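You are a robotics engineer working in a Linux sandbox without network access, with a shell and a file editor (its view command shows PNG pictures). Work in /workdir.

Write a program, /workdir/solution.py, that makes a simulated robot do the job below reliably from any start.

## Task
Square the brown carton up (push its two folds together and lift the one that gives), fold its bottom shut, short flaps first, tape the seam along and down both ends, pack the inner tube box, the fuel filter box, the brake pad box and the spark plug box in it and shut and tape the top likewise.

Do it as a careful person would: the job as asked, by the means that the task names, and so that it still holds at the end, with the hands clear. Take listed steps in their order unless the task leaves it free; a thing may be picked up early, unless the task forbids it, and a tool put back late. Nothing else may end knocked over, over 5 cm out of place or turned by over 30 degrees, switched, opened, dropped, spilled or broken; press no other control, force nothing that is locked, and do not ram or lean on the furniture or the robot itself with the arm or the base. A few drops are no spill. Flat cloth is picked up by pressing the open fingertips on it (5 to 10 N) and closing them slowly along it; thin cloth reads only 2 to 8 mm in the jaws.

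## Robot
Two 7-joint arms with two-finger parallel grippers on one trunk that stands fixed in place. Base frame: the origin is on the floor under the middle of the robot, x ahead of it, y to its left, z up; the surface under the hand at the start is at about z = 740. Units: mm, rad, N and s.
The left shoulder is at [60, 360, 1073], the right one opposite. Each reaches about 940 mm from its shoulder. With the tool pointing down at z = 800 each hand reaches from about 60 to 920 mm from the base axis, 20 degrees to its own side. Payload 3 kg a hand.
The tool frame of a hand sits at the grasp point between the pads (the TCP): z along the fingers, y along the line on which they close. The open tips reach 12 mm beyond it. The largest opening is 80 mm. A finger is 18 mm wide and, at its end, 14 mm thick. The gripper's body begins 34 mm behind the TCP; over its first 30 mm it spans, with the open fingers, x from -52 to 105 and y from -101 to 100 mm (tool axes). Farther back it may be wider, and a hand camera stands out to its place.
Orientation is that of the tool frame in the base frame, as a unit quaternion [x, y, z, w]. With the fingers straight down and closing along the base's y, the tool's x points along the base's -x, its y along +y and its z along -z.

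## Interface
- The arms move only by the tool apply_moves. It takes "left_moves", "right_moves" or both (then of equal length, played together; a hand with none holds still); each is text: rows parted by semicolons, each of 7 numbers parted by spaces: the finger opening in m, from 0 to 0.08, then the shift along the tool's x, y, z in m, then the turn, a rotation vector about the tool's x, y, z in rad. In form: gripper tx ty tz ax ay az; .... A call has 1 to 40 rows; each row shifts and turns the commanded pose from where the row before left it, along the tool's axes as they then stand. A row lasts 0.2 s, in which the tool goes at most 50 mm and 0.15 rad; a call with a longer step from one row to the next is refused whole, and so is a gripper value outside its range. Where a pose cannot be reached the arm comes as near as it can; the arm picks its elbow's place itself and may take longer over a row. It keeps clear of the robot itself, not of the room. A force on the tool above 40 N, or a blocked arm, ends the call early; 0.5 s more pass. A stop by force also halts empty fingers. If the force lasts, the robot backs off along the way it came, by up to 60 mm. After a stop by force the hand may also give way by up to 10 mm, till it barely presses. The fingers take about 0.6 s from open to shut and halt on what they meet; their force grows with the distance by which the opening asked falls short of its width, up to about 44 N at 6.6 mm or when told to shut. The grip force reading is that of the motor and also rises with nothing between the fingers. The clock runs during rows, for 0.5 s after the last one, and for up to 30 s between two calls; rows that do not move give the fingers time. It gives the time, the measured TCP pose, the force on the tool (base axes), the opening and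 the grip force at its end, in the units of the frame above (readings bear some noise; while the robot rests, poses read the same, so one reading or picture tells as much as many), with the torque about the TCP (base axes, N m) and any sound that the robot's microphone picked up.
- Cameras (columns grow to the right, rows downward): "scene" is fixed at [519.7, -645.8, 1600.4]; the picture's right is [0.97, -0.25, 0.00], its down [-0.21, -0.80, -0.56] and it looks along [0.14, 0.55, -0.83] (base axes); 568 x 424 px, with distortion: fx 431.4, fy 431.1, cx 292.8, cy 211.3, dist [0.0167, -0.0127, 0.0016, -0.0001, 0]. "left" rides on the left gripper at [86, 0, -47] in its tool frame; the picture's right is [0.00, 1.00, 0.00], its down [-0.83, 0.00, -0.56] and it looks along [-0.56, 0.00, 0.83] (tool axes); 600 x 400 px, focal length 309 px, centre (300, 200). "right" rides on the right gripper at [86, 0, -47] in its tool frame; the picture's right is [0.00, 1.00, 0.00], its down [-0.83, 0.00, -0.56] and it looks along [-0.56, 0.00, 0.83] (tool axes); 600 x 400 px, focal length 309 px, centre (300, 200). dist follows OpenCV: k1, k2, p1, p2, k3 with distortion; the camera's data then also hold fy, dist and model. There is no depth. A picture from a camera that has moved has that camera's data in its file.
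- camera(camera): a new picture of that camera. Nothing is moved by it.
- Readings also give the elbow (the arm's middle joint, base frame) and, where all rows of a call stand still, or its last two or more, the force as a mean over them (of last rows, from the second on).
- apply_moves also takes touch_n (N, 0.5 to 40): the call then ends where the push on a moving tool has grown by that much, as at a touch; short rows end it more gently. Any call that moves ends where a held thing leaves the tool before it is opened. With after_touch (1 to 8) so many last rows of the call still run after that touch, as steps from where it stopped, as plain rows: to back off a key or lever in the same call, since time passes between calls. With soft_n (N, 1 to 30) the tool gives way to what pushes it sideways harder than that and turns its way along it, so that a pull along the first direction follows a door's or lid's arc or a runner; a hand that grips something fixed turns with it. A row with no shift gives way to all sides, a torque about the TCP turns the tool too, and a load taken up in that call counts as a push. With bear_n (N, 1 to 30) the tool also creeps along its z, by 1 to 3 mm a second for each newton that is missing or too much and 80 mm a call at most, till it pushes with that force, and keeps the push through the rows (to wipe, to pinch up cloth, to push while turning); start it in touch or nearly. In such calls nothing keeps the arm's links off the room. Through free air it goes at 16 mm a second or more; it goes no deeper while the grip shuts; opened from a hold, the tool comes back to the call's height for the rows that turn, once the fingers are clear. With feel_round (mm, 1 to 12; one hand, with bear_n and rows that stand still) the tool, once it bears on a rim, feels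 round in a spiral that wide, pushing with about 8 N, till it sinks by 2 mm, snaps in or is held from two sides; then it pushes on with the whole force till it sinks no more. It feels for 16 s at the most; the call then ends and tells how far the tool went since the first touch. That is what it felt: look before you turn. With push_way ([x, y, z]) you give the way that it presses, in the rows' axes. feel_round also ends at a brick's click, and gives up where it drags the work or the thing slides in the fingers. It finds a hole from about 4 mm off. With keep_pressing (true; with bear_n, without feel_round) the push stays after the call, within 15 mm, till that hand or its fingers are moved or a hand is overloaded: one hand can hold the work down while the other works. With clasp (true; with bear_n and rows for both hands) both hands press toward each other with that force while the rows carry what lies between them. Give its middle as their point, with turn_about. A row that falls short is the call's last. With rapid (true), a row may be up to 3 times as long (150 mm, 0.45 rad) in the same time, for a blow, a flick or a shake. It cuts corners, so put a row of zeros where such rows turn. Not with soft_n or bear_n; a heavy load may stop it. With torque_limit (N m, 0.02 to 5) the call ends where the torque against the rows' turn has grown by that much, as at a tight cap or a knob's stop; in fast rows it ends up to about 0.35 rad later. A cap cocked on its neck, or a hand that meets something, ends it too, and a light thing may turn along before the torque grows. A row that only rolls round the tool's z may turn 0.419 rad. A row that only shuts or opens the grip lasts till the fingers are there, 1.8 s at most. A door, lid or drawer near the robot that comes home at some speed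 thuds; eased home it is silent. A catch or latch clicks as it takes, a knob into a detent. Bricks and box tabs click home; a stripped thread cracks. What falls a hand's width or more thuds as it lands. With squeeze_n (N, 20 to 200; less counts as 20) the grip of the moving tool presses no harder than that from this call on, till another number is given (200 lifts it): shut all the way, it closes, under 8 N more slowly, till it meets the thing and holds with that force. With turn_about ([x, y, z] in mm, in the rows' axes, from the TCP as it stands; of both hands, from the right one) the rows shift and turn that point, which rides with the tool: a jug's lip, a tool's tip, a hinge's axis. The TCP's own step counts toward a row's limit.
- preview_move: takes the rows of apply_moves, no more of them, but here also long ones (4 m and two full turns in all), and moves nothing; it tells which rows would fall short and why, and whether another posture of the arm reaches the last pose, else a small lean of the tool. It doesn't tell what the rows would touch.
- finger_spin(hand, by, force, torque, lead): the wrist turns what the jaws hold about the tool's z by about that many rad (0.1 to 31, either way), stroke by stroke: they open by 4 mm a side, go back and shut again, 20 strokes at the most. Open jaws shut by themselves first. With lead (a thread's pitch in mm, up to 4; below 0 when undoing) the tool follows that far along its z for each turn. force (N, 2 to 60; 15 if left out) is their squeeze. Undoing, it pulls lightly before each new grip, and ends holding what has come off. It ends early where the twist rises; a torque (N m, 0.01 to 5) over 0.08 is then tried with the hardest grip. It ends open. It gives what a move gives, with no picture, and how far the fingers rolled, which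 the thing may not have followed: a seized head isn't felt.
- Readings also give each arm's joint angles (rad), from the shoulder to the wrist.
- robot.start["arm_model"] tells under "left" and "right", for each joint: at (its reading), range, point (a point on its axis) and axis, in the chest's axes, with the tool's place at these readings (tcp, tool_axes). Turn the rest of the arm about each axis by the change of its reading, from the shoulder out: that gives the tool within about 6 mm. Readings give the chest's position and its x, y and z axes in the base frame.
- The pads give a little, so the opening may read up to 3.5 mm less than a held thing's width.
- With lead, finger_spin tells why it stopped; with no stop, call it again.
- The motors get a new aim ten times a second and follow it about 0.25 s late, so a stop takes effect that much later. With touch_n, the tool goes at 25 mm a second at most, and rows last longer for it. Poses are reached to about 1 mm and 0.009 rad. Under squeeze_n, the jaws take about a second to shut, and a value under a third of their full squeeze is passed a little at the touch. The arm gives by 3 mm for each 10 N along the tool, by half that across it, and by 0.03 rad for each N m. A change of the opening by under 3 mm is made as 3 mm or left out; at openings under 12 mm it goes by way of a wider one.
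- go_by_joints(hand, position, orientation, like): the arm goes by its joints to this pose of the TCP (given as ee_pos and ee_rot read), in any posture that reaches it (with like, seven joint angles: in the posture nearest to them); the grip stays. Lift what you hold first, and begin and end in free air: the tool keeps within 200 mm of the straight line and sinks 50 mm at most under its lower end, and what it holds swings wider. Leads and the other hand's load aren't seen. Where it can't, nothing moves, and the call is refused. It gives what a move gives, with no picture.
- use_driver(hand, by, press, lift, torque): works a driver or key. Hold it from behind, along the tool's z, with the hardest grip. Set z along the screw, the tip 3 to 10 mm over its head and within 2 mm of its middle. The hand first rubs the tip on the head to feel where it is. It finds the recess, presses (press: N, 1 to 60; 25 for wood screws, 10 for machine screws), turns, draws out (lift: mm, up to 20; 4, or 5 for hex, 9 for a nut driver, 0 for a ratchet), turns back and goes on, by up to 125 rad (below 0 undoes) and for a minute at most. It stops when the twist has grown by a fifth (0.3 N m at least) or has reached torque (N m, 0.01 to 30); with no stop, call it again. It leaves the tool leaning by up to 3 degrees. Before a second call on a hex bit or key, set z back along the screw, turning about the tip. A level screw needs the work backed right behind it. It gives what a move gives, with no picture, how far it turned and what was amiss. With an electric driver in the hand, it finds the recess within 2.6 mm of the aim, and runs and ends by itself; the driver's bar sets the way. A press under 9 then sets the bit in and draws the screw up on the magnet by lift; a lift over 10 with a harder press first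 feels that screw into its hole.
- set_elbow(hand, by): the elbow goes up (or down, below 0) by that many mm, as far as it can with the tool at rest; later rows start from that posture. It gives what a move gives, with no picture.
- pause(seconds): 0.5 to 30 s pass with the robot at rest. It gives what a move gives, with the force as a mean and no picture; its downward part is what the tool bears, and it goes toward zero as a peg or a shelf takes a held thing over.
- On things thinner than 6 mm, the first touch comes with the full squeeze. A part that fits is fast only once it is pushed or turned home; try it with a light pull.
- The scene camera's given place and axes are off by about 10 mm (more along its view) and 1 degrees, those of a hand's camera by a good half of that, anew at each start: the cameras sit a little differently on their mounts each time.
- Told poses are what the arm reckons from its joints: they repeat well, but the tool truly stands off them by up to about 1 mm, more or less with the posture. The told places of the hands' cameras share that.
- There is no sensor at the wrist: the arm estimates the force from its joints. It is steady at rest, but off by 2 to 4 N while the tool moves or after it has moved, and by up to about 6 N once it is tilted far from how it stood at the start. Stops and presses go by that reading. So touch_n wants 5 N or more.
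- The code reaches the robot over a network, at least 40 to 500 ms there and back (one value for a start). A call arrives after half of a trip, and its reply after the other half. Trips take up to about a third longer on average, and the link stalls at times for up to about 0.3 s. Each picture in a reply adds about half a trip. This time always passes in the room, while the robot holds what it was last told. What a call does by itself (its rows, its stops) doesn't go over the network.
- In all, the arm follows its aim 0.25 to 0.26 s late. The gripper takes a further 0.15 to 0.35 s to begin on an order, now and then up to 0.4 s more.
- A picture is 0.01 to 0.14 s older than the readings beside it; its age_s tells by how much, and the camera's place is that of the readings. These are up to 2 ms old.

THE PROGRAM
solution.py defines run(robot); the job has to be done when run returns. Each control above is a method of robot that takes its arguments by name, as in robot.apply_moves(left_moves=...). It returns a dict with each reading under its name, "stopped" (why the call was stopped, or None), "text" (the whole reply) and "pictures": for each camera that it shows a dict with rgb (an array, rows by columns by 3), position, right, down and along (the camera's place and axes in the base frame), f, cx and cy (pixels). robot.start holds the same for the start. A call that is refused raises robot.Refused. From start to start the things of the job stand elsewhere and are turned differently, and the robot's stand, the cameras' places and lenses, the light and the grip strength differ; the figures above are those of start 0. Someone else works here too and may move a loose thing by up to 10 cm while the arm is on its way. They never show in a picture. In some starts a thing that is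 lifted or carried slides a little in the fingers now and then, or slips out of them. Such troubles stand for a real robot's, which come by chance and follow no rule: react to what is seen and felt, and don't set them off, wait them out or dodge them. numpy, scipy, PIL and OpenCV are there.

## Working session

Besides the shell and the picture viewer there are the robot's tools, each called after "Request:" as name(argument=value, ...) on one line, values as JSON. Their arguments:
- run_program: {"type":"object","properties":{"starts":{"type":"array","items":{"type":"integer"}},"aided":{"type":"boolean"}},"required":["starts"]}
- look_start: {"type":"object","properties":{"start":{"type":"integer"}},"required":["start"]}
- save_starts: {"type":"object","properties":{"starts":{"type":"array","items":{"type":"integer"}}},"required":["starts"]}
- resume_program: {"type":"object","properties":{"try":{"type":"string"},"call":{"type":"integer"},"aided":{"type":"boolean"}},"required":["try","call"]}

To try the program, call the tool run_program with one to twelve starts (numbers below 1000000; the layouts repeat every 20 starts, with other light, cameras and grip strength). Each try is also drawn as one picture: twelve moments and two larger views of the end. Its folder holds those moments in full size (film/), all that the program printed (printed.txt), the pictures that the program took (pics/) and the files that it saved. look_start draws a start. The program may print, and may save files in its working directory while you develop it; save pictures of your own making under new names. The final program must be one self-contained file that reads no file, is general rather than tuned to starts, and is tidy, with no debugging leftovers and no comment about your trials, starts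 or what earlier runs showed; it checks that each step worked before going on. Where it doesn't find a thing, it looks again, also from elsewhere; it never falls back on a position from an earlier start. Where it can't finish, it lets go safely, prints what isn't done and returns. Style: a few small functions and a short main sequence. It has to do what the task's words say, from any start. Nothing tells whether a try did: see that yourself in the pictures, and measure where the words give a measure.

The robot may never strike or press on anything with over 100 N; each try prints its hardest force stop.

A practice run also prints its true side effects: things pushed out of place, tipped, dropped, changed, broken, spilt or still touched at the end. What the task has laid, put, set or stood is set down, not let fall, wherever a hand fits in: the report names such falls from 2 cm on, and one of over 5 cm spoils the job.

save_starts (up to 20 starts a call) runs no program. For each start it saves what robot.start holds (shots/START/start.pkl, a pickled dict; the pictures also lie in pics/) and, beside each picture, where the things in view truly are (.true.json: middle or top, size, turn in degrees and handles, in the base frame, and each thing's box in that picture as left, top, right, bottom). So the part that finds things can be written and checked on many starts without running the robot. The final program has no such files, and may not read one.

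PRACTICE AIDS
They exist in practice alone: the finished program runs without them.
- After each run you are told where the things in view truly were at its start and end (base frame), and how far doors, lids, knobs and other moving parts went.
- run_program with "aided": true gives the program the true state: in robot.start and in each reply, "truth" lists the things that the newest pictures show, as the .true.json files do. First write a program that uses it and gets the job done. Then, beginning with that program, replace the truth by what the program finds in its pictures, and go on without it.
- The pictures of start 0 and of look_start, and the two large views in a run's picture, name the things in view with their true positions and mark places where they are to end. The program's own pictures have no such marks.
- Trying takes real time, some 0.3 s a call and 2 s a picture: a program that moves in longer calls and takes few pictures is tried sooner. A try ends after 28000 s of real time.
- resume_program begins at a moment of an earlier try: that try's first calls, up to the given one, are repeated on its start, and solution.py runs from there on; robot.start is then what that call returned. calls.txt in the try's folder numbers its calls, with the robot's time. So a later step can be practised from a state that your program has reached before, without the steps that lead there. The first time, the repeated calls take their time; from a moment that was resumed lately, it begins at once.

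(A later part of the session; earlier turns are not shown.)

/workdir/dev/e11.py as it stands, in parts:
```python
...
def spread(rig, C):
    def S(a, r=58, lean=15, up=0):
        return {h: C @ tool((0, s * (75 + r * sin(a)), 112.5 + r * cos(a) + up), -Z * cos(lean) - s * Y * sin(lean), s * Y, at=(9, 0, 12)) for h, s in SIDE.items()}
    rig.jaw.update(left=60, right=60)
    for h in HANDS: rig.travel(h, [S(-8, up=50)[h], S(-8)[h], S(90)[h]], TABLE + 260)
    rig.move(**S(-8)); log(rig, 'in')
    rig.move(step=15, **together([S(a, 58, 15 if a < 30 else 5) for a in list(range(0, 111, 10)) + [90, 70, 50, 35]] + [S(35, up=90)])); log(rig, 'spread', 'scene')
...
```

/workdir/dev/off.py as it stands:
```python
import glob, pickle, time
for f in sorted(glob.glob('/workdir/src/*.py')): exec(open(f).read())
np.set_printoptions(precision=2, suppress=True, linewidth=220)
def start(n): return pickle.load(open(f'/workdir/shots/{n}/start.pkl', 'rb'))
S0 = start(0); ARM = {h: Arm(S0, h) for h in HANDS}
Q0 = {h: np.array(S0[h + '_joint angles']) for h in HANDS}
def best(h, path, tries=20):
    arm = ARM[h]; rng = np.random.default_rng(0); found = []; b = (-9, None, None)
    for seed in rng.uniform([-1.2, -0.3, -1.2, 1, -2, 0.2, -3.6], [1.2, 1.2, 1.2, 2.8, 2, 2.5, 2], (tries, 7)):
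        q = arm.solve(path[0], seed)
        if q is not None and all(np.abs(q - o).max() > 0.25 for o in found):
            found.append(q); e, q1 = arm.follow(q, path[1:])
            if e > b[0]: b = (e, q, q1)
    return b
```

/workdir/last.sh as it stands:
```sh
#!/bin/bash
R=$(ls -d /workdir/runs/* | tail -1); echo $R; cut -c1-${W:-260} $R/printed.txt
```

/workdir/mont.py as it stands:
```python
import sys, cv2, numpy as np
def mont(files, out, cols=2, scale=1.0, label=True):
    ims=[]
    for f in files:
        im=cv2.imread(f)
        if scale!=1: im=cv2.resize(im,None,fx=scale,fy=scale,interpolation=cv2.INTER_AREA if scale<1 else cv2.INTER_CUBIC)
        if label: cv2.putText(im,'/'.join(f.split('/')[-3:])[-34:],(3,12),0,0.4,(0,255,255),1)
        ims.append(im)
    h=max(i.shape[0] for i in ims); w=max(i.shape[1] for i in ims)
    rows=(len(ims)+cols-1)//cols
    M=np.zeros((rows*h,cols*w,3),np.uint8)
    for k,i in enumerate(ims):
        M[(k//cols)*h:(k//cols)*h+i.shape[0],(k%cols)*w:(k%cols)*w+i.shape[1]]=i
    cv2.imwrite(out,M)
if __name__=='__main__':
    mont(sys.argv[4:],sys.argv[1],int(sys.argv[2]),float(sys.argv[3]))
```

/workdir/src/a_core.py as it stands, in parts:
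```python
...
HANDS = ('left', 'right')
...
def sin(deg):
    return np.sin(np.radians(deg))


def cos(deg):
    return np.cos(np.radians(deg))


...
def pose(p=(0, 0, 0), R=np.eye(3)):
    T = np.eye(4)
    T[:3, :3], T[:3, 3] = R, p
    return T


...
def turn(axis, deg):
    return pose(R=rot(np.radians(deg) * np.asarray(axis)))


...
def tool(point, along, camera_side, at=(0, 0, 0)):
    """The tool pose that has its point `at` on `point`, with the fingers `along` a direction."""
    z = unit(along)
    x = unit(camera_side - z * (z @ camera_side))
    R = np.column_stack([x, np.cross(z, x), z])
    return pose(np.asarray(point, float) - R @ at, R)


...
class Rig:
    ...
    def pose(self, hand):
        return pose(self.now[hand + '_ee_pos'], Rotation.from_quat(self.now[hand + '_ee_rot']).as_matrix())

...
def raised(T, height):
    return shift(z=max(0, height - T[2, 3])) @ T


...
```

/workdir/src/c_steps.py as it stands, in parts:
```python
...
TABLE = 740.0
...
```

Request:
resume_program(try="046_start12", call=178, aided=true)

```text
start 12: the program ran to its end; ended at 412 s after 59 calls; force stops 0; side effects: pc brake pad box was dropped, not set down; fuel filter box was let fall 4 cm into its place; brake pad box was let fall 5 cm into its place; picture: runs/050_start12/film.png
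truly, at the start (base frame, mm): brown carton middle [626.0, -163.0, 742.0], turned -88.0 degrees; inner tube box middle [749.0, 35.0, 762.0], turned 157.0 degrees; brown carton inside top [577.0, -165.0, 818.0], turned -88.0 degrees; fuel filter box middle [789.0, 131.0, 760.0], turned 7.0 degrees; brake pad box middle [557.0, 145.0, 751.0], turned -106.0 degrees; spark plug box middle [561.0, 24.0, 753.0], turned 146.0 degrees; brown carton back bottom flap middle [537.0, -316.0, 751.0], turned to 0.0 degrees (shut 90.0, open 0.0); brown carton right bottom flap middle [542.0, -346.0, 744.0], turned to -0.0 degrees (shut 90.0, open 0.0); brown carton back wall middle [631.0, -313.0, 751.0], turned to 178.0 degrees (shut 90.0, open 0.0); brown carton right wall middle [632.0, -344.0, 744.0], turned to 2.0 degrees (shut 90.0, open 0.0); brown carton front bottom flap middle [532.0, -167.0, 742.0], turned to 0.0 degrees (shut 90.0, open 0.0); brown carton back top flap middle [725.0, -310.0, 751.0], turned to 0.0 degrees (shut 90.0, open 0.0); brown carton right top flap middle [722.0, -340.0, 744.0], turned to -0.0 degrees (shut 90.0, open 0.0); brown carton left bottom flap middle [535.0, -136.0, 748.0], turned to 0.0 degrees (shut 90.0, open 0.0); brown carton left wall middle [625.0, -133.0, 748.0], turned to 2.0 degrees (shut 90.0, open 0.0); blue tape gun middle [673.0, -565.0, 769.0], turned 20.0 degrees
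truly, at the end (base frame, mm): brown carton middle [547.0, -265.0, 797.0], turned -1.0 degrees; inner tube box middle [749.0, 35.0, 762.0], turned 157.0 degrees; brown carton inside top [546.0, -342.0, 748.0], turned -1.0 degrees; fuel filter box middle [554.0, -307.0, 767.0], turned 0.0 degrees; brake pad box middle [549.0, -357.0, 758.0], turned 0.0 degrees; spark plug box middle [556.0, 19.0, 753.0], turned 154.0 degrees; brown carton back top flap middle [549.0, -450.0, 875.0], turned to -55.3 degrees (shut 90.0, open 0.0); brown carton front top flap middle [548.0, -228.0, 861.0], turned to -78.0 degrees (shut 90.0, open 0.0); brown carton left top flap middle [441.0, -340.0, 887.0], turned to 0.1 degrees (shut 90.0, open 0.0); brown carton back wall middle [549.0, -419.0, 797.0], turned to 91.8 degrees (shut 90.0, open 0.0); brown carton right top flap middle [655.0, -343.0, 887.0], turned to 0.0 degrees (shut 90.0, open 0.0); brown carton left wall middle [441.0, -340.0, 797.0], turned to 88.2 degrees (shut 90.0, open 0.0); blue tape gun middle [674.0, -566.0, 769.0], turned 20.0 degrees; brown carton back bottom flap middle [550.0, -380.0, 742.0], turned to 90.1 degrees (shut 90.0, open 0.0); brown carton left bottom flap middle [480.0, -340.0, 746.0], turned to 89.8 degrees (shut 90.0, open 0.0); brown carton right wall middle [655.0, -344.0, 797.0], turned to 88.2 degrees (shut 90.0, open 0.0)
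truly, parts that move: brown carton back bottom flap turns from 90 (shut) to 0 (open) degrees: 0 at the start, 0 to 90.3 on the way, 90.1 at the end; brown carton right bottom flap turns from 90 (shut) to 0 (open) degrees: -0 at the start, -0 to 90 on the way, 89.8 at the end; brown carton back wall turns from 90 (shut) to 0 (open) degrees: 178 at the start, 91.8 to 178 on the way, 91.8 at the end; brown carton right wall turns from 90 (shut) to 0 (open) degrees: 2 at the start, 2 to 88.2 on the way, 88.2 at the end; brown carton front bottom flap turns from 90 (shut) to 0 (open) degrees: 0 at the start, 0 to 90.3 on the way, 90.1 at the end; brown carton back top flap turns from 90 (shut) to 0 (open) degrees: 0 at the start, -86.1 to 1 on the way, -55.3 at the end; brown carton right top flap turns from 90 (shut) to 0 (open) degrees: -0 at the start, -0 to -0 on the way, 0 at the end; brown carton left bottom flap turns from 90 (shut) to 0 (open) degrees: 0 at the start, 0 to 90 on the way, 89.8 at the end
.1] FR [ 1.1 -0.2  1.3]
down 30 t=378 | bbf=90 btf=-56 fbf=90 ftf=-55 lw=88 rbf=90 | [ 550 -130  797] y-2 t90 FL [ 0.3 -2.1  0.5] FR [ 1.3 -0.4  1.3]
down 15 t=379 | bbf=90 btf=-66 fbf=90 lbf=90 lw=88 rbf=90 | [ 550 -130  797] y-2 t90 FL [-1.1 -1.5  1.5] FR [ 1.1 -0.4  1.3]
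down 6 t=380 | bbf=90 btf=-76 fbf=90 lbf=90 lw=88 rbf=90 | [ 550 -130  797] y-2 t90 FL [-0.7 -2.   3.4] FR [ 1.2 -0.4  1.2]
down 0 t=380 | bbf=90 btf=-86 fbf=90 lbf=90 lw=88 rbf=90 | [ 550 -130  797] y-2 t90 FL [-0.6 -0.9  4.9] FR [ 1.2 -0.3  1.4]
[('inner tube box', [749.0, 35.0, 762.0]), ('fuel filter box', [556.0, -176.0, 767.0]), ('brake pad box', [550.0, -227.0, 813.0]), ('spark plug box', [561.0, 24.0, 753.0])] 82.29999999999995
open t=383 | bbf=90 btf=-81 fbf=90 ftf=-55 lbf=90 lw=88 rbf=90 | [ 551 -131  799] y-2 t91 FL [-0.7  1.1  3.9] FR [ 1.2 -0.3  1.3]
up t=385 | bbf=90 btf=-56 fbf=90 ftf=-55 lbf=90 lw=88 rbf=90 | [ 551 -131  797] y-2 t90 FL [-1.3 -0.9 -1.3] FR [-0.1 -0.5  0.5]
[('inner tube box', [749.0, 35.0, 762.0]), ('fuel filter box', [557.0, -177.0, 767.0]), ('brake pad box', [550.0, -229.0, 758.0])]
[np.float64(0.505919169131179), -9.0]
      travel left ease 0.50 best -9.00 None
27.3 16.1
over t=398 stopped in row 7 (left hand): the held thing left the tool; | bbf=90 btf=-55 fbf=90 ftf=-68 lbf=90 lw=88 rbf=90 | [ 551 -150  797] y0 t90 FL [-1.   0.3 -0.8] FR [ 0.8 -0.2  1.1] heard: thud
down 30 t=403 | bbf=90 btf=-55 fbf=90 ftf=-107 lbf=90 lw=88 rbf=90 | [ 548 -242  797] y0 t90 FL [-0.9  0.5  3.6] FR [-0.7 -0.1  0.9]
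down 15 t=404 | bbf=90 btf=-55 fbf=90 ftf=-120 lbf=90 lw=88 rbf=90 | [ 549 -239  797] y0 t87 FL [ 1.2 -0.1  4.9] FR [-0.9 -0.2  0.6]
down 6 t=405 | bbf=90 btf=-55 fbf=90 ftf=-128 lbf=90 lw=88 rbf=90 | [ 549 -237  797] y0 t85 FL [ 0.1 -0.1  6.2] FR [-0.8 -0.3  0.5]
down 0 t=406 | bbf=90 btf=-55 fbf=90 ftf=-133 lbf=90 lw=88 rbf=90 | [ 549 -233  796] y0 t81 FL [-1.1 -0.3  6.1] FR [-1.   0.   0.7]
[('inner tube box', [749.0, 35.0, 762.0]), ('fuel filter box', [556.0, -282.0, 773.0]), ('brake pad box', [551.0, -334.0, 772.0])] 82.29999999999995
open t=408 | bbf=90 btf=-55 fbf=90 ftf=-140 lbf=90 lw=88 rbf=90 | [ 548 -248  797] y-1 t90 FL [-1.2 -1.4  4.8] FR [-0.7 -0.2  0.6]
up t=410 | btf=-55 fbf=90 ftf=-78 lbf=90 lw=88 rbf=90 | [ 547 -265  797] y-1 t90 FL [-2.1 -1.2  0.6] FR [-0.8 -0.7  0.1]
[('inner tube box', [749.0, 35.0, 762.0]), ('fuel filter box', [554.0, -307.0, 767.0]), ('brake pad box', [549.0, -357.0, 758.0]), ('spark plug box', [556.0, 19.0, 753.0])]
```

```bash
cd /workdir && W=200 ./last.sh | sed 's/bbf=90 //;s/fbf=90 //;s/lbf=90 //;s/rbf=90 //' | head -42; R=$(ls -d runs/* | tail -1); python3 mont.py v/a.png 2 1 $R/pics/*_left.png
```

```text
/workdir/runs/050_start12
      travel left ease 0.56 best -9.00 None
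      travel right ease 0.41 best -9.00 None
beside t=300 | lw=88 | [ 582 -156  849] y-91 t92 FL [ 1.8  0.6 -3.3] FR [2.2 2.4 0.1]
squeeze t=302 | lw=88 | [ 583 -154  849] y-91 t92 FL [-1.5  8.4  1. ] FR [ 3.  -6.8  2.5]
turned t=309 | lw=88 | [ 551 -138  799] y-2 t90 FL [-2.4 14.7 -2.7] FR [  3.4 -12.3   2.2]
off t=311 | lw=88 | [ 551 -135  797] y-2 t90 FL [ 0.9 -1.1 -3.8] FR [0.3 2.5 0. ]
up t=313 | lw=88 | [ 551 -135  797] y-2 t90 FL [ 3.1 -0.9 -4.3] FR [ 0.5  2.3 -0.6]
      travel left ease -9.00 best 0.91 [-0.   0.7  1.   1.6 -0.5  0.9 -0.6]
      travel right ease -9.00 best 0.63 [ 1.2 -0.2 -1.1  2.4  0.1  0.8 -1.5]
in t=324 | lw=88 | [ 551 -135  797] y-2 t90 FL [-1.  -1.7 -0.3] FR [-0.3  1.5  1.4]
spread t=331 | btf=-56 ftf=-55 lw=88 | [ 550 -135  797] y-2 t90 FL [-1.7 -0.6 -1.1] FR [-0.4  0.   0.5]
      travel right ease 0.60 best -9.00 None
[-9.0, -9.0]
      travel left ease -9.00 best -9.00 None
the left arm does not reach
[np.float64(0.4584407154927639), np.float64(0.517627189498858)]
      travel left ease 0.54 best -9.00 None
40.9 20.5
over t=350 | btf=-56 ftf=-55 lw=88 | [ 550 -135  797] y-2 t90 FL [-0.6  1.1 -0.3] FR [-0.2 -0.8  0.9]
down 30 t=351 | btf=-56 ftf=-60 lw=88 | [ 550 -135  797] y-2 t90 FL [-1.5 -1.   1.5] FR [-0.3 -0.9  1. ]
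down 15 t=352 | btf=-56 ftf=-70 lw=88 | [ 550 -134  797] y-2 t89 FL [-0.2 -0.5  3.2] FR [-0.1 -0.9  1. ]
down 6 t=353 | btf=-56 ftf=-71 lw=88 | [ 550 -134  797] y-2 t89 FL [-3.7 -0.1 14.9] FR [ 0.  -1.   1.1]
down 0 t=354 | btf=-56 ftf=-71 lw=88 | [ 550 -135  797] y-2 t90 FL [-5.1 -0.5 24.2] FR [-0.1 -1.   1. ]
[('inner tube box', [749.0, 35.0, 762.0]), ('fuel filter box', [556.0, -179.0, 812.0])] 94.5
open t=356 | btf=-56 ftf=-66 lw=88 | [ 550 -131  797] y-2 t87 FL [-0.3 -2.   1.5] FR [ 1.2 -1.   1.7]
up t=358 | btf=-56 ftf=-55 lw=88 | [ 550 -130  797] y-2 t90 FL [-1.2 -0.6 -0.2] FR [0.4 0.7 0.5]
[('inner tube box', [749.0, 35.0, 762.0]), ('fuel filter box', [556.0, -176.0, 767.0]), ('brake pad box', [557.0, 145.0, 751.0]), ('spark plug box', [561.0, 24.0, 753.0])]
[np.float64(0.17490059070443587), np.float64(0.38602301226729535)]
      travel left ease 0.37 best 0.44 [-0.9  0.7  1.4  2.2 -0.8  1.  -0.9]
51.1 21.4
over t=376 | btf=-56 ftf=-55 lw=88 | [ 550 -130  797] y-2 t90 FL [-1.1 -0.2  0.1] FR [ 1.1 -0.2  1.3]
down 30 t=378 | btf=-56 ftf=-55 lw=88 | [ 550 -130  797] y-2 t90 FL [ 0.3 -2.1  0.5] FR [ 1.3 -0.4  1.3]
down 15 t=379 | btf=-66 lw=88 | [ 550 -130  797] y-2 t90 FL [-1.1 -1.5  1.5] FR [ 1.1 -0.4  1.3]
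down 6 t=380 | btf=-76 lw=88 | [ 550 -130  797] y-2 t90 FL [-0.7 -2.   3.4] FR [ 1.2 -0.4  1.2]
down 0 t=380 | btf=-86 lw=88 | [ 550 -130  797] y-2 t90 FL [-0.6 -0.9  4.9] FR [ 1.2 -0.3  1.4]
[('inner tube box', [749.0, 35.0, 762.0]), ('fuel filter box', [556.0, -176.0, 767.0]), ('brake pad box', [550.0, -227.0, 813.0]), ('spark plug box', [561.0, 24.0, 753.0])] 82.29999999999995
open t=383 | btf=-81 ftf=-55 lw=88 | [ 551 -131  799] y-2 t91 FL [-0.7  1.1  3.9] FR [ 1.2 -0.3  1.3]
up t=385 | btf=-56 ftf=-55 lw=88 | [ 551 -131  797] y-2 t90 FL [-1.3 -0.9 -1.3] FR [-0.1 -0.5  0.5]
[('inner tube box', [749.0, 35.0, 762.0]), ('fuel filter box', [557.0, -177.0, 767.0]), ('brake pad box', [550.0, -229.0, 758.0])]
[np.float64(0.505919169131179), -9.0]
      travel left ease 0.50 best -9.00 None
```

View /workdir/v/a.png

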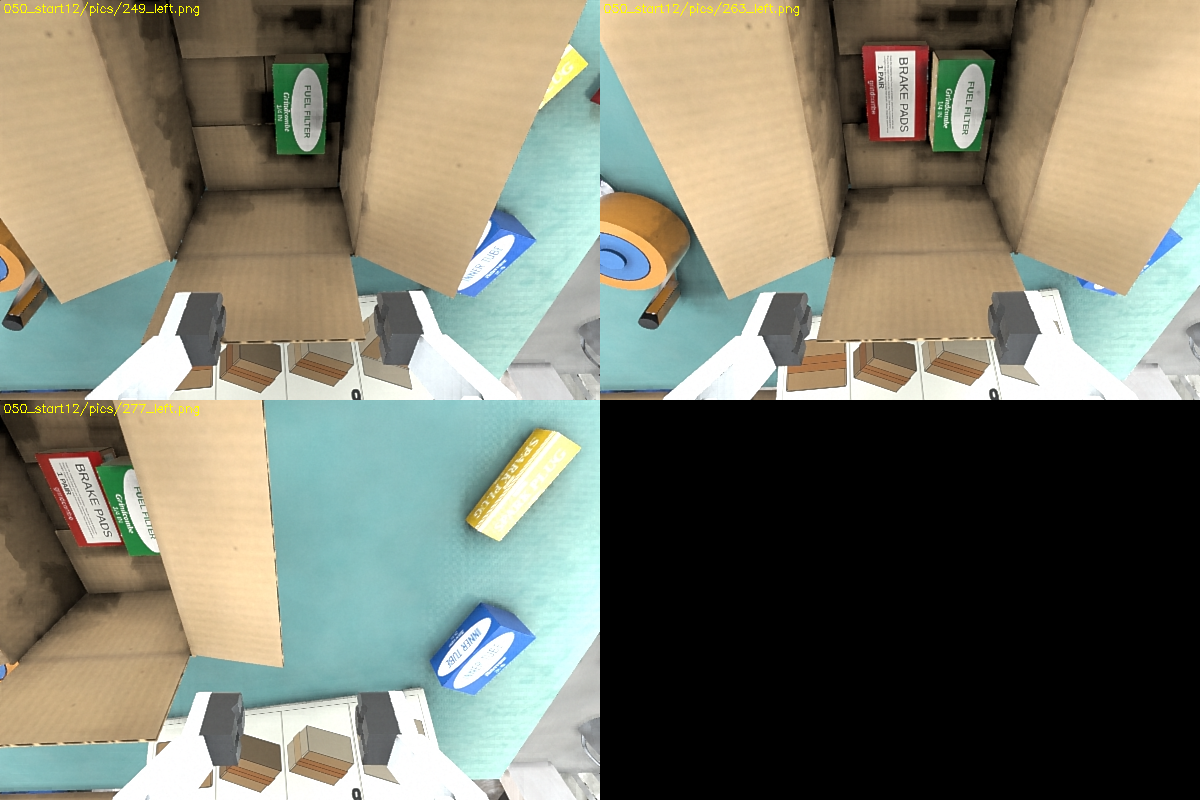

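```bash
cd /workdir
cat > dev/m3.py <<'EOF'
exec(open('/workdir/dev/off.py').read())
C=pose((548,-212,TABLE))@turn(Z,-2)
for h in HANDS:
  for k in (0,180):
    for cam in (1,-1):
      for pc in (1,-1):
        put=C@tool((-pc*12,-20,81),-Z,pc*X)
        take=pose((749,35,TABLE))@turn(Z,157+k)@tool((-44,0,38),X*sin(25)-Z*cos(25),cam*X)
        p=[take,raised(take,TABLE+150),raised(put,TABLE+240),put]
        print(h,k,cam,pc,['%.2f'%best(h,q,10)[0] for q in ([p[0]],p[:2],p[2:],p)])
EOF
python3 dev/m3.py; grep -n camera runs/050_start12/calls.txt | tail -8
```

```text
left 0 1 1 ['-9.00', '-9.00', '0.48', '-9.00']
left 0 1 -1 ['-9.00', '-9.00', '0.32', '-9.00']
left 0 -1 1 ['-9.00', '-9.00', '0.48', '-9.00']
left 0 -1 -1 ['-9.00', '-9.00', '0.32', '-9.00']
left 180 1 1 ['0.74', '0.74', '0.48', '0.47']
left 180 1 -1 ['0.74', '0.74', '0.32', '-9.00']
left 180 -1 1 ['0.78', '0.78', '0.48', '0.43']
left 180 -1 -1 ['0.78', '0.78', '0.32', '0.41']
right 0 1 1 ['-9.00', '-9.00', '0.63', '-9.00']
right 0 1 -1 ['-9.00', '-9.00', '0.75', '-9.00']
right 0 -1 1 ['-9.00', '-9.00', '0.63', '-9.00']
right 0 -1 -1 ['-9.00', '-9.00', '0.75', '-9.00']
right 180 1 1 ['0.63', '0.63', '0.63', '0.62']
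right 180 1 -1 ['0.63', '0.63', '0.75', '0.63']
right 180 -1 1 ['0.43', '0.43', '0.63', '-9.00']
right 180 -1 -1 ['0.43', '0.43', '0.75', '0.43']
179:179 290.7 s camera
188:188 312.7 s camera
189:189 312.9 s camera
196:196 331.4 s camera
197:197 331.5 s camera
210:210 358.2 s camera
223:223 385.1 s camera
236:236 410.2 s camera
```

```bash
cd /workdir; ls; ls src dev runs | head -120
```

```text
__pycache__
build.sh
dev
last.sh
mont.py
pics
runs
shots
solution.py
src
start0
v
dev:
dbg.py
e1.py
e10.py
e11.py
e2.py
e3.py
e4.py
e5.py
e6.py
e7.py
e8.py
e9.py
k1.py
k2.py
k3.py
kin.py
lib.py
m1.py
m2.py
m3.py
off.py
v1.py
v2.py
vis.py

runs:
002_start0
003_start0
004_start0
005_start0
006_start0
007_start7
008_start7
009_start7
010_start7
011_start7
012_start7
013_start7
014_start7
015_start7
016_start7
017_start7
018_start7
019_start7
020_start7
021_start7
022_start7
023_start7
024_start7
025_start7
026_start12
026_start2
027_start12
028_start12
029_start12
030_start12
031_start12
032_start12
033_start12
034_start12
035_start12
036_start12
037_start12
038_start12
039_start12
040_start12
041_start12
042_start12
043_start12
044_start12
045_start12
046_start12
047_start12
048_start12
049_start12
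050_start12

src:
a_core.py
c_steps.py
```

```bash
cd /workdir; cat build.sh last.sh; cat src/a_core.py; cat src/c_steps.py; cat dev/dbg.py
```

```text
#!/bin/bash
# build.sh [experiment]: solution.py = src/*.py (+ dev/dbg.py + experiment)
cd /workdir
if [ -n "$1" ]; then cat src/*.py dev/dbg.py dev/$1.py > solution.py; else cat src/*.py > solution.py; fi
python3 -m py_compile solution.py
#!/bin/bash
R=$(ls -d /workdir/runs/* | tail -1); echo $R; cut -c1-${W:-260} $R/printed.txt
"""Squares a flat carton up, tapes its bottom, packs four boxes and tapes its top.

Lengths are in mm, angles in degrees (joints in rad), poses are 4 x 4 matrices in the base frame.
"""
import cv2
import numpy as np
from scipy.optimize import least_squares
from scipy.spatial.transform import Rotation

HANDS = ('left', 'right')
SIDE = {'left': 1, 'right': -1}
X, Y, Z = np.eye(3)


class Trouble(Exception):
    """A step has not worked."""


# ---------------------------------------------------------------- geometry

def unit(v):
    return np.asarray(v, float) / np.linalg.norm(v)


def sin(deg):
    return np.sin(np.radians(deg))


def cos(deg):
    return np.cos(np.radians(deg))


def rot(vec):
    return cv2.Rodrigues(np.array(vec, float))[0]


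def rotvec(R):
    return cv2.Rodrigues(np.ascontiguousarray(R))[0].ravel()


def pose(p=(0, 0, 0), R=np.eye(3)):
    T = np.eye(4)
    T[:3, :3], T[:3, 3] = R, p
    return T


def shift(x=0, y=0, z=0):
    return pose((x, y, z))


def turn(axis, deg):
    return pose(R=rot(np.radians(deg) * np.asarray(axis)))


def inv(T):
    return pose(-T[:3, :3].T @ T[:3, 3], T[:3, :3].T)


def apply(T, points):
    return np.asarray(points, float) @ T[:3, :3].T + T[:3, 3]


def tool(point, along, camera_side, at=(0, 0, 0)):
    """The tool pose that has its point `at` on `point`, with the fingers `along` a direction."""
    z = unit(along)
    x = unit(camera_side - z * (z @ camera_side))
    R = np.column_stack([x, np.cross(z, x), z])
    return pose(np.asarray(point, float) - R @ at, R)


def between(A, B, s):
    R = A[:3, :3] @ rot(s * rotvec(A[:3, :3].T @ B[:3, :3]))
    return pose(A[:3, 3] + s * (B[:3, 3] - A[:3, 3]), R)


def gap(A, B):
    """The distance (mm) and the angle (rad) between two poses."""
    return np.linalg.norm(A[:3, 3] - B[:3, 3]), np.linalg.norm(rotvec(A[:3, :3].T @ B[:3, :3]))


# ---------------------------------------------------------------- the arms

class Arm:
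    """A model of one arm that follows a path as the real one does (damped least squares)."""

    def __init__(self, start, hand):
        model, chest = start['arm_model'][hand], np.array(start['chest position'])
        self.side, self.at = SIDE[hand], np.array(model['at'])
        self.low, self.high = np.array(model['range']).T
        self.points = np.array(model['point']) + chest
        self.axes = np.array([unit(a) for a in model['axis']])
        self.cross = np.array([np.cross(np.eye(3), a) for a in self.axes])
        self.tcp = pose(np.array(model['tcp']) + chest, rot(rotvec(np.array(model['tool_axes']).T)))

    def forward(self, q):
        """The tool's pose and each joint's point and axis."""
        d = (q - self.at)[:, None, None]
        T = np.tile(np.eye(4), (7, 1, 1))
        T[:, :3, :3] += np.sin(d) * self.cross + (1 - np.cos(d)) * self.cross @ self.cross
        T[:, :3, 3] = self.points - np.einsum('nij,nj->ni', T[:, :3, :3], self.points)
        for i in range(1, 7):
            T[i] = T[i - 1] @ T[i]
        points = np.einsum('nij,nj->ni', T[:, :3, :3], self.points) + T[:, :3, 3]
        return T[6] @ self.tcp, points, np.einsum('nij,nj->ni', T[:, :3, :3], self.axes)

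    def solve(self, goal, q, rounds=40, weight=1.0):
        """Joint angles near q for a pose, or None. With weight 0 only the position counts."""
        for _ in range(rounds):
            T, points, axes = self.forward(q)
            miss = np.r_[(goal[:3, 3] - T[:3, 3]) / 300, weight * rotvec(goal[:3, :3] @ T[:3, :3].T)]
            if np.abs(miss).max() < 1e-3:
                return q
            arm = (T[:3, 3] - points) / 300
            J = np.vstack([(axes[:, [1, 2, 0]] * arm[:, [2, 0, 1]] - axes[:, [2, 0, 1]] * arm[:, [1, 2, 0]]).T, weight * axes.T])
            step = J.T @ np.linalg.solve(J @ J.T + 1e-3 * np.eye(6), miss)
            free = (q + step > self.low) & (q + step < self.high)
            if not free.all():
                J = J * free
                step = J.T @ np.linalg.solve(J @ J.T + 1e-3 * np.eye(6), miss)
            q = np.clip(q + step * 0.4 / max(0.4, np.abs(step).max()), self.low, self.high)
        return None

    def ease(self, q):
        """How far (about in rad) a posture is from joint limits, the table and the trunk."""
        points = self.forward(q)[1]
        elbow, wrist = points[3], points[5]
        return min((q - self.low).min(), (self.high - q).min(), q[3] - 0.35, (elbow[2] - 950) / 250,
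                   (self.side * elbow[1] - 60) / 250, (wrist[2] - 850) / 100)

    def follow(self, q, path):
        """The least ease on a path that begins in the posture q (below 0: not all is reached), and the last posture."""
        A, least = self.forward(q)[0], self.ease(q)
        for B in path:
            mm, rad = gap(A, B)
            count = int(max(mm / 60, rad / 0.25)) + 1
            for k in range(1, count + 1):
                q = self.solve(between(A, B, k / count), q, 10)
                if q is None:
                    return -9.0, None
                least = min(least, self.ease(q))
            A = B
        return least, q

    def best_posture(self, path, q, tries=24):
        """The posture in which to begin a path, preferring those near q, and its ease."""
        rng = np.random.default_rng(0)
        seeds = [q] + list(rng.uniform([-1.2, -0.3, -1.2, 1, -2, 0.2, -3.6], [1.2, 1.2, 1.2, 2.8, 2, 2.5, 2], (tries, 7)))
        found, best = [], (-np.inf, None, -9.0)
        for seed in seeds:
            new = self.solve(path[0], seed)
            if new is not None and all(np.abs(new - old).max() > 0.25 for old in found):
                found.append(new)
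                ease = self.follow(new, path[1:])[0]
                score = min(ease, 0.5) - 0.04 * np.abs(new - q).sum()
                if score > best[0]:
                    best = score, new, ease
        return best[1:]


class Rig:
    """The robot, with the poses and openings that its hands were last told."""

    def __init__(self, robot):
        self.robot, self.now = robot, robot.start
        self.arm = {h: Arm(robot.start, h) for h in HANDS}
        self.aim = {h: self.pose(h) for h in HANDS}
        self.jaw = {h: min(80.0, self.width(h)) for h in HANDS}

    def pose(self, hand):
        return pose(self.now[hand + '_ee_pos'], Rotation.from_quat(self.now[hand + '_ee_rot']).as_matrix())

    def joints(self, hand):
        return np.array(self.now[hand + '_joint angles'])

    def force(self, hand):
        return np.array(self.now[hand + '_contact_force'])

    def width(self, hand):
        return self.now[hand + '_gripper_width']

    def rows(self, hand, path):
        rows = []
        for A, B in zip([self.aim[hand]] + path, path):
            D = inv(A) @ B
            rows.append(' '.join('%.6f' % v for v in (self.jaw[hand] / 1000, *D[:3, 3] / 1000, *rotvec(D[:3, :3]))))
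        return '; '.join(rows)

    def move(self, step=35, swing=0.13, rest=0, options=None, **paths):
        """Moves one hand or both in step through their poses. Tells whether the move was stopped."""
        paths = {h: list(p) if np.ndim(p) == 3 else [p] for h, p in paths.items()}
        fine = {h: [self.aim[h]] for h in paths}
        for goals in zip(*paths.values()):
            legs = {h: (fine[h][-1], goal) for h, goal in zip(paths, goals)}
            count = int(max(max(mm / step, rad / swing) for mm, rad in (gap(*leg) for leg in legs.values()))) + 1
            for h, leg in legs.items():
                fine[h] += [between(*leg, k / count) for k in range(1, count + 1)]
        fine = {h: p[1:] + p[-1:] * rest for h, p in fine.items()}
        for first in range(0, len(next(iter(fine.values()))), 40):
            part = {h: p[first:first + 40] for h, p in fine.items()}
            self.now = self.robot.apply_moves(**{h + '_moves': self.rows(h, p) for h, p in part.items()}, **(options or {}))
            for h, p in part.items():
                mm, rad = gap(self.pose(h), p[-1])
                self.aim[h] = self.pose(h) if self.now['stopped'] or mm > 15 or rad > 0.1 else p[-1]
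            if self.now['stopped']:
                return True
        return False

    def grip(self, squeeze=None, **openings):
        self.jaw.update(openings)
        self.move(options=squeeze and {'squeeze_n': squeeze}, **{h: self.aim[h] for h in openings})

    def hop(self, hand, T, q):
        self.now = self.robot.go_by_joints(hand=hand, position=T[:3, 3].tolist(), like=q.tolist(),
                                           orientation=Rotation.from_matrix(T[:3, :3]).as_quat().tolist())
        self.aim[hand] = self.pose(hand)

    def swing_to(self, hand, T, q, depth=0):
        """Goes by the joints to the pose T in the posture q, halving the way where the arm refuses."""
        try:
            return self.hop(hand, T, q)
        except self.robot.Refused as why:
            print('      refused', depth, why)
            if depth == 3:
                raise Trouble('the %s arm finds no way' % hand)
        arm = self.arm[hand]
        half = (self.joints(hand) + q) / 2
        level = arm.solve(between(self.aim[hand], T, 0.5), half, weight=0.0)
        half = half if level is None else level
        self.swing_to(hand, arm.forward(half)[0], half, depth + 1)
        self.swing_to(hand, T, q, depth + 1)

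    def travel(self, hand, path, height):
        """Goes at a safe height to above the path's first pose, in a posture that suits all of the path."""
        arm = self.arm[hand]
        up, over = raised(self.aim[hand], height), raised(path[0], height)
        ease = arm.follow(self.joints(hand), [up, over] + path)[0]
        q, best = (None, -9) if ease > 0.4 else arm.best_posture([over] + path, self.joints(hand))
        print('      travel', hand, 'ease %.2f best %.2f' % (ease, best), None if q is None else np.round(q, 2))
        if max(ease, best) < 0:
            raise Trouble('the %s arm does not reach' % hand)
        if ease > min(best - 0.1, 0.4):
            self.move(48, **{hand: [up, over]})
        else:
            self.move(48, **{hand: up})
            self.swing_to(hand, over, q)


def raised(T, height):
    return shift(z=max(0, height - T[2, 3])) @ T


def viewing(eye, target):
    """The tool pose whose camera stands at `eye` and looks at `target`, with the fingers on the far side."""
    ahead = unit(np.subtract(target, eye))
    up = unit(Z - ahead * ahead[2])
    return tool(eye, ahead * cos(34) - up * sin(34), -ahead * sin(34) - up * cos(34), at=(86, 0, -47))


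# ---------------------------------------------------------------- the carton

TABLE = 740.0
LONG, SHORT, DEEP, FLAP, CARD = 210.0, 150.0, 111.0, 75.0, 3.5
SAFE = TABLE + 300


def fold_poses(edge, left, right, lean, press=0.0):
    """Both hands with the sides of their fingers on the two folds. `edge` is the frame of the crease that rests
    on the table; the long wall rises from it to the left by the angle `left`, the short one by `right`."""
    skin = CARD * sin((left + right) / 2) - press
    folds = {'left': (0, LONG * cos(left) + skin, 4 + LONG * sin(left)),
             'right': (0, -SHORT * cos(right) - skin, 4 + SHORT * sin(right))}
    return {h: edge @ tool(folds[h], (0, -s * sin(lean[h]), -cos(lean[h])), s * Y, at=(-9, 0, 8)) for h, s in SIDE.items()}


def together(steps):
    return {h: [s[h] for s in steps] for h in HANDS}


def clasp_poses(middle, spot, squeeze):
    """Both hands with their fingertips on the long walls, leaning towards the robot and ready to roll away from it."""
    top = X * sin(-70) + Z * cos(-70)
    return {h: middle @ tool((spot[0], s * (SHORT / 2 + CARD - squeeze), spot[1]), -s * Y * cos(25) - top * sin(25),
                             top, at=(9, 0, 12)) for h, s in SIDE.items()}


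def flap_pose(hinge, out, camera, angle, radius, lean, jaw=80.0):
    """The inner finger of open jaws on the outside of a flap that is folded by `angle`; `out` points away from the carton."""
    along, face = Z * cos(angle) - out * sin(angle), out * cos(angle) + Z * sin(angle)
    tip = hinge + radius * along + face * (CARD + 7 * (abs(cos(angle + lean)) + abs(sin(angle + lean))))
    T = tool(tip, -Z * cos(lean) - out * sin(lean), camera)
    return T @ shift(y=np.sign(T[:3, 1] @ out) * (jaw / 2 + 7), z=-5)

# ---------------------------------------------------------------- dev only
np.set_printoptions(precision=1, suppress=True, linewidth=200)
def truth(r): return {t['name'].replace('brown carton ', ''): t for t in r.get('truth', [])}
SEEN = {}
def log(rig, tag, cam=None):
    L = rig.now; T = truth(rig.robot.camera(camera=cam) if cam else L); SEEN.update(T)
    s = ' '.join('%s=%.0f' % (''.join(w[0] for w in n.split()), t['now']) for n, t in sorted(T.items()) if 'now' in t and (abs(t['now']) > 1.5) and n not in ('back wall', 'right wall'))
    c = T.get('brown carton')
    snd = [l for l in L['text'].split('\n') if 'sound' in l or 'heard' in l or 'microphone' in l]
    print('%s t=%.0f %s| %s | %s FL %s FR %s' % (tag, L['time'], (L['stopped'] or '')[:60], s, '%s y%.0f t%.0f' % (np.array(c['centre']).astype(int), c['yaw'], c['tilt']) if c else '', rig.force('left'), rig.force('right')), *snd)
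    return T
def peek(rig, hand, eye, target, height=TABLE + 250, floor=TABLE + 75):
    ahead = unit(np.subtract(target, eye)); a = unit(np.cross(ahead, (0.3, 0.9, 0.1))); best = None
    for roll in range(0, 360, 30):
        up = rot(np.radians(roll) * ahead) @ a
        T = tool(eye, ahead * cos(34) - up * sin(34), -ahead * sin(34) - up * cos(34), at=(86, 0, -47))
        low = apply(T, [(0, 50, 12), (0, -50, 12), (0, 102, -34), (0, -102, -34), (-52, 0, -46)])[:, 2].min()
        if low < floor: continue
        q, e = rig.arm[hand].best_posture([raised(T, height), T], rig.joints(hand), 6)
        if e > 0.1 and (best is None or min(e, .4) + low / 1000 > best[0]): best = min(e, .4) + low / 1000, T
    if best is None: print('no view', eye); return
    rig.travel(hand, [best[1]], height); rig.move(**{hand: best[1]}); return rig.robot.camera(camera=hand)
def true_place(rig):
    c = truth(rig.robot.camera(camera='scene'))['brown carton']
    return pose((*c['centre'][:2], TABLE)) @ turn(Z, (c['yaw'] + 45) % 90 - 45) @ shift(y=-76.75)
```

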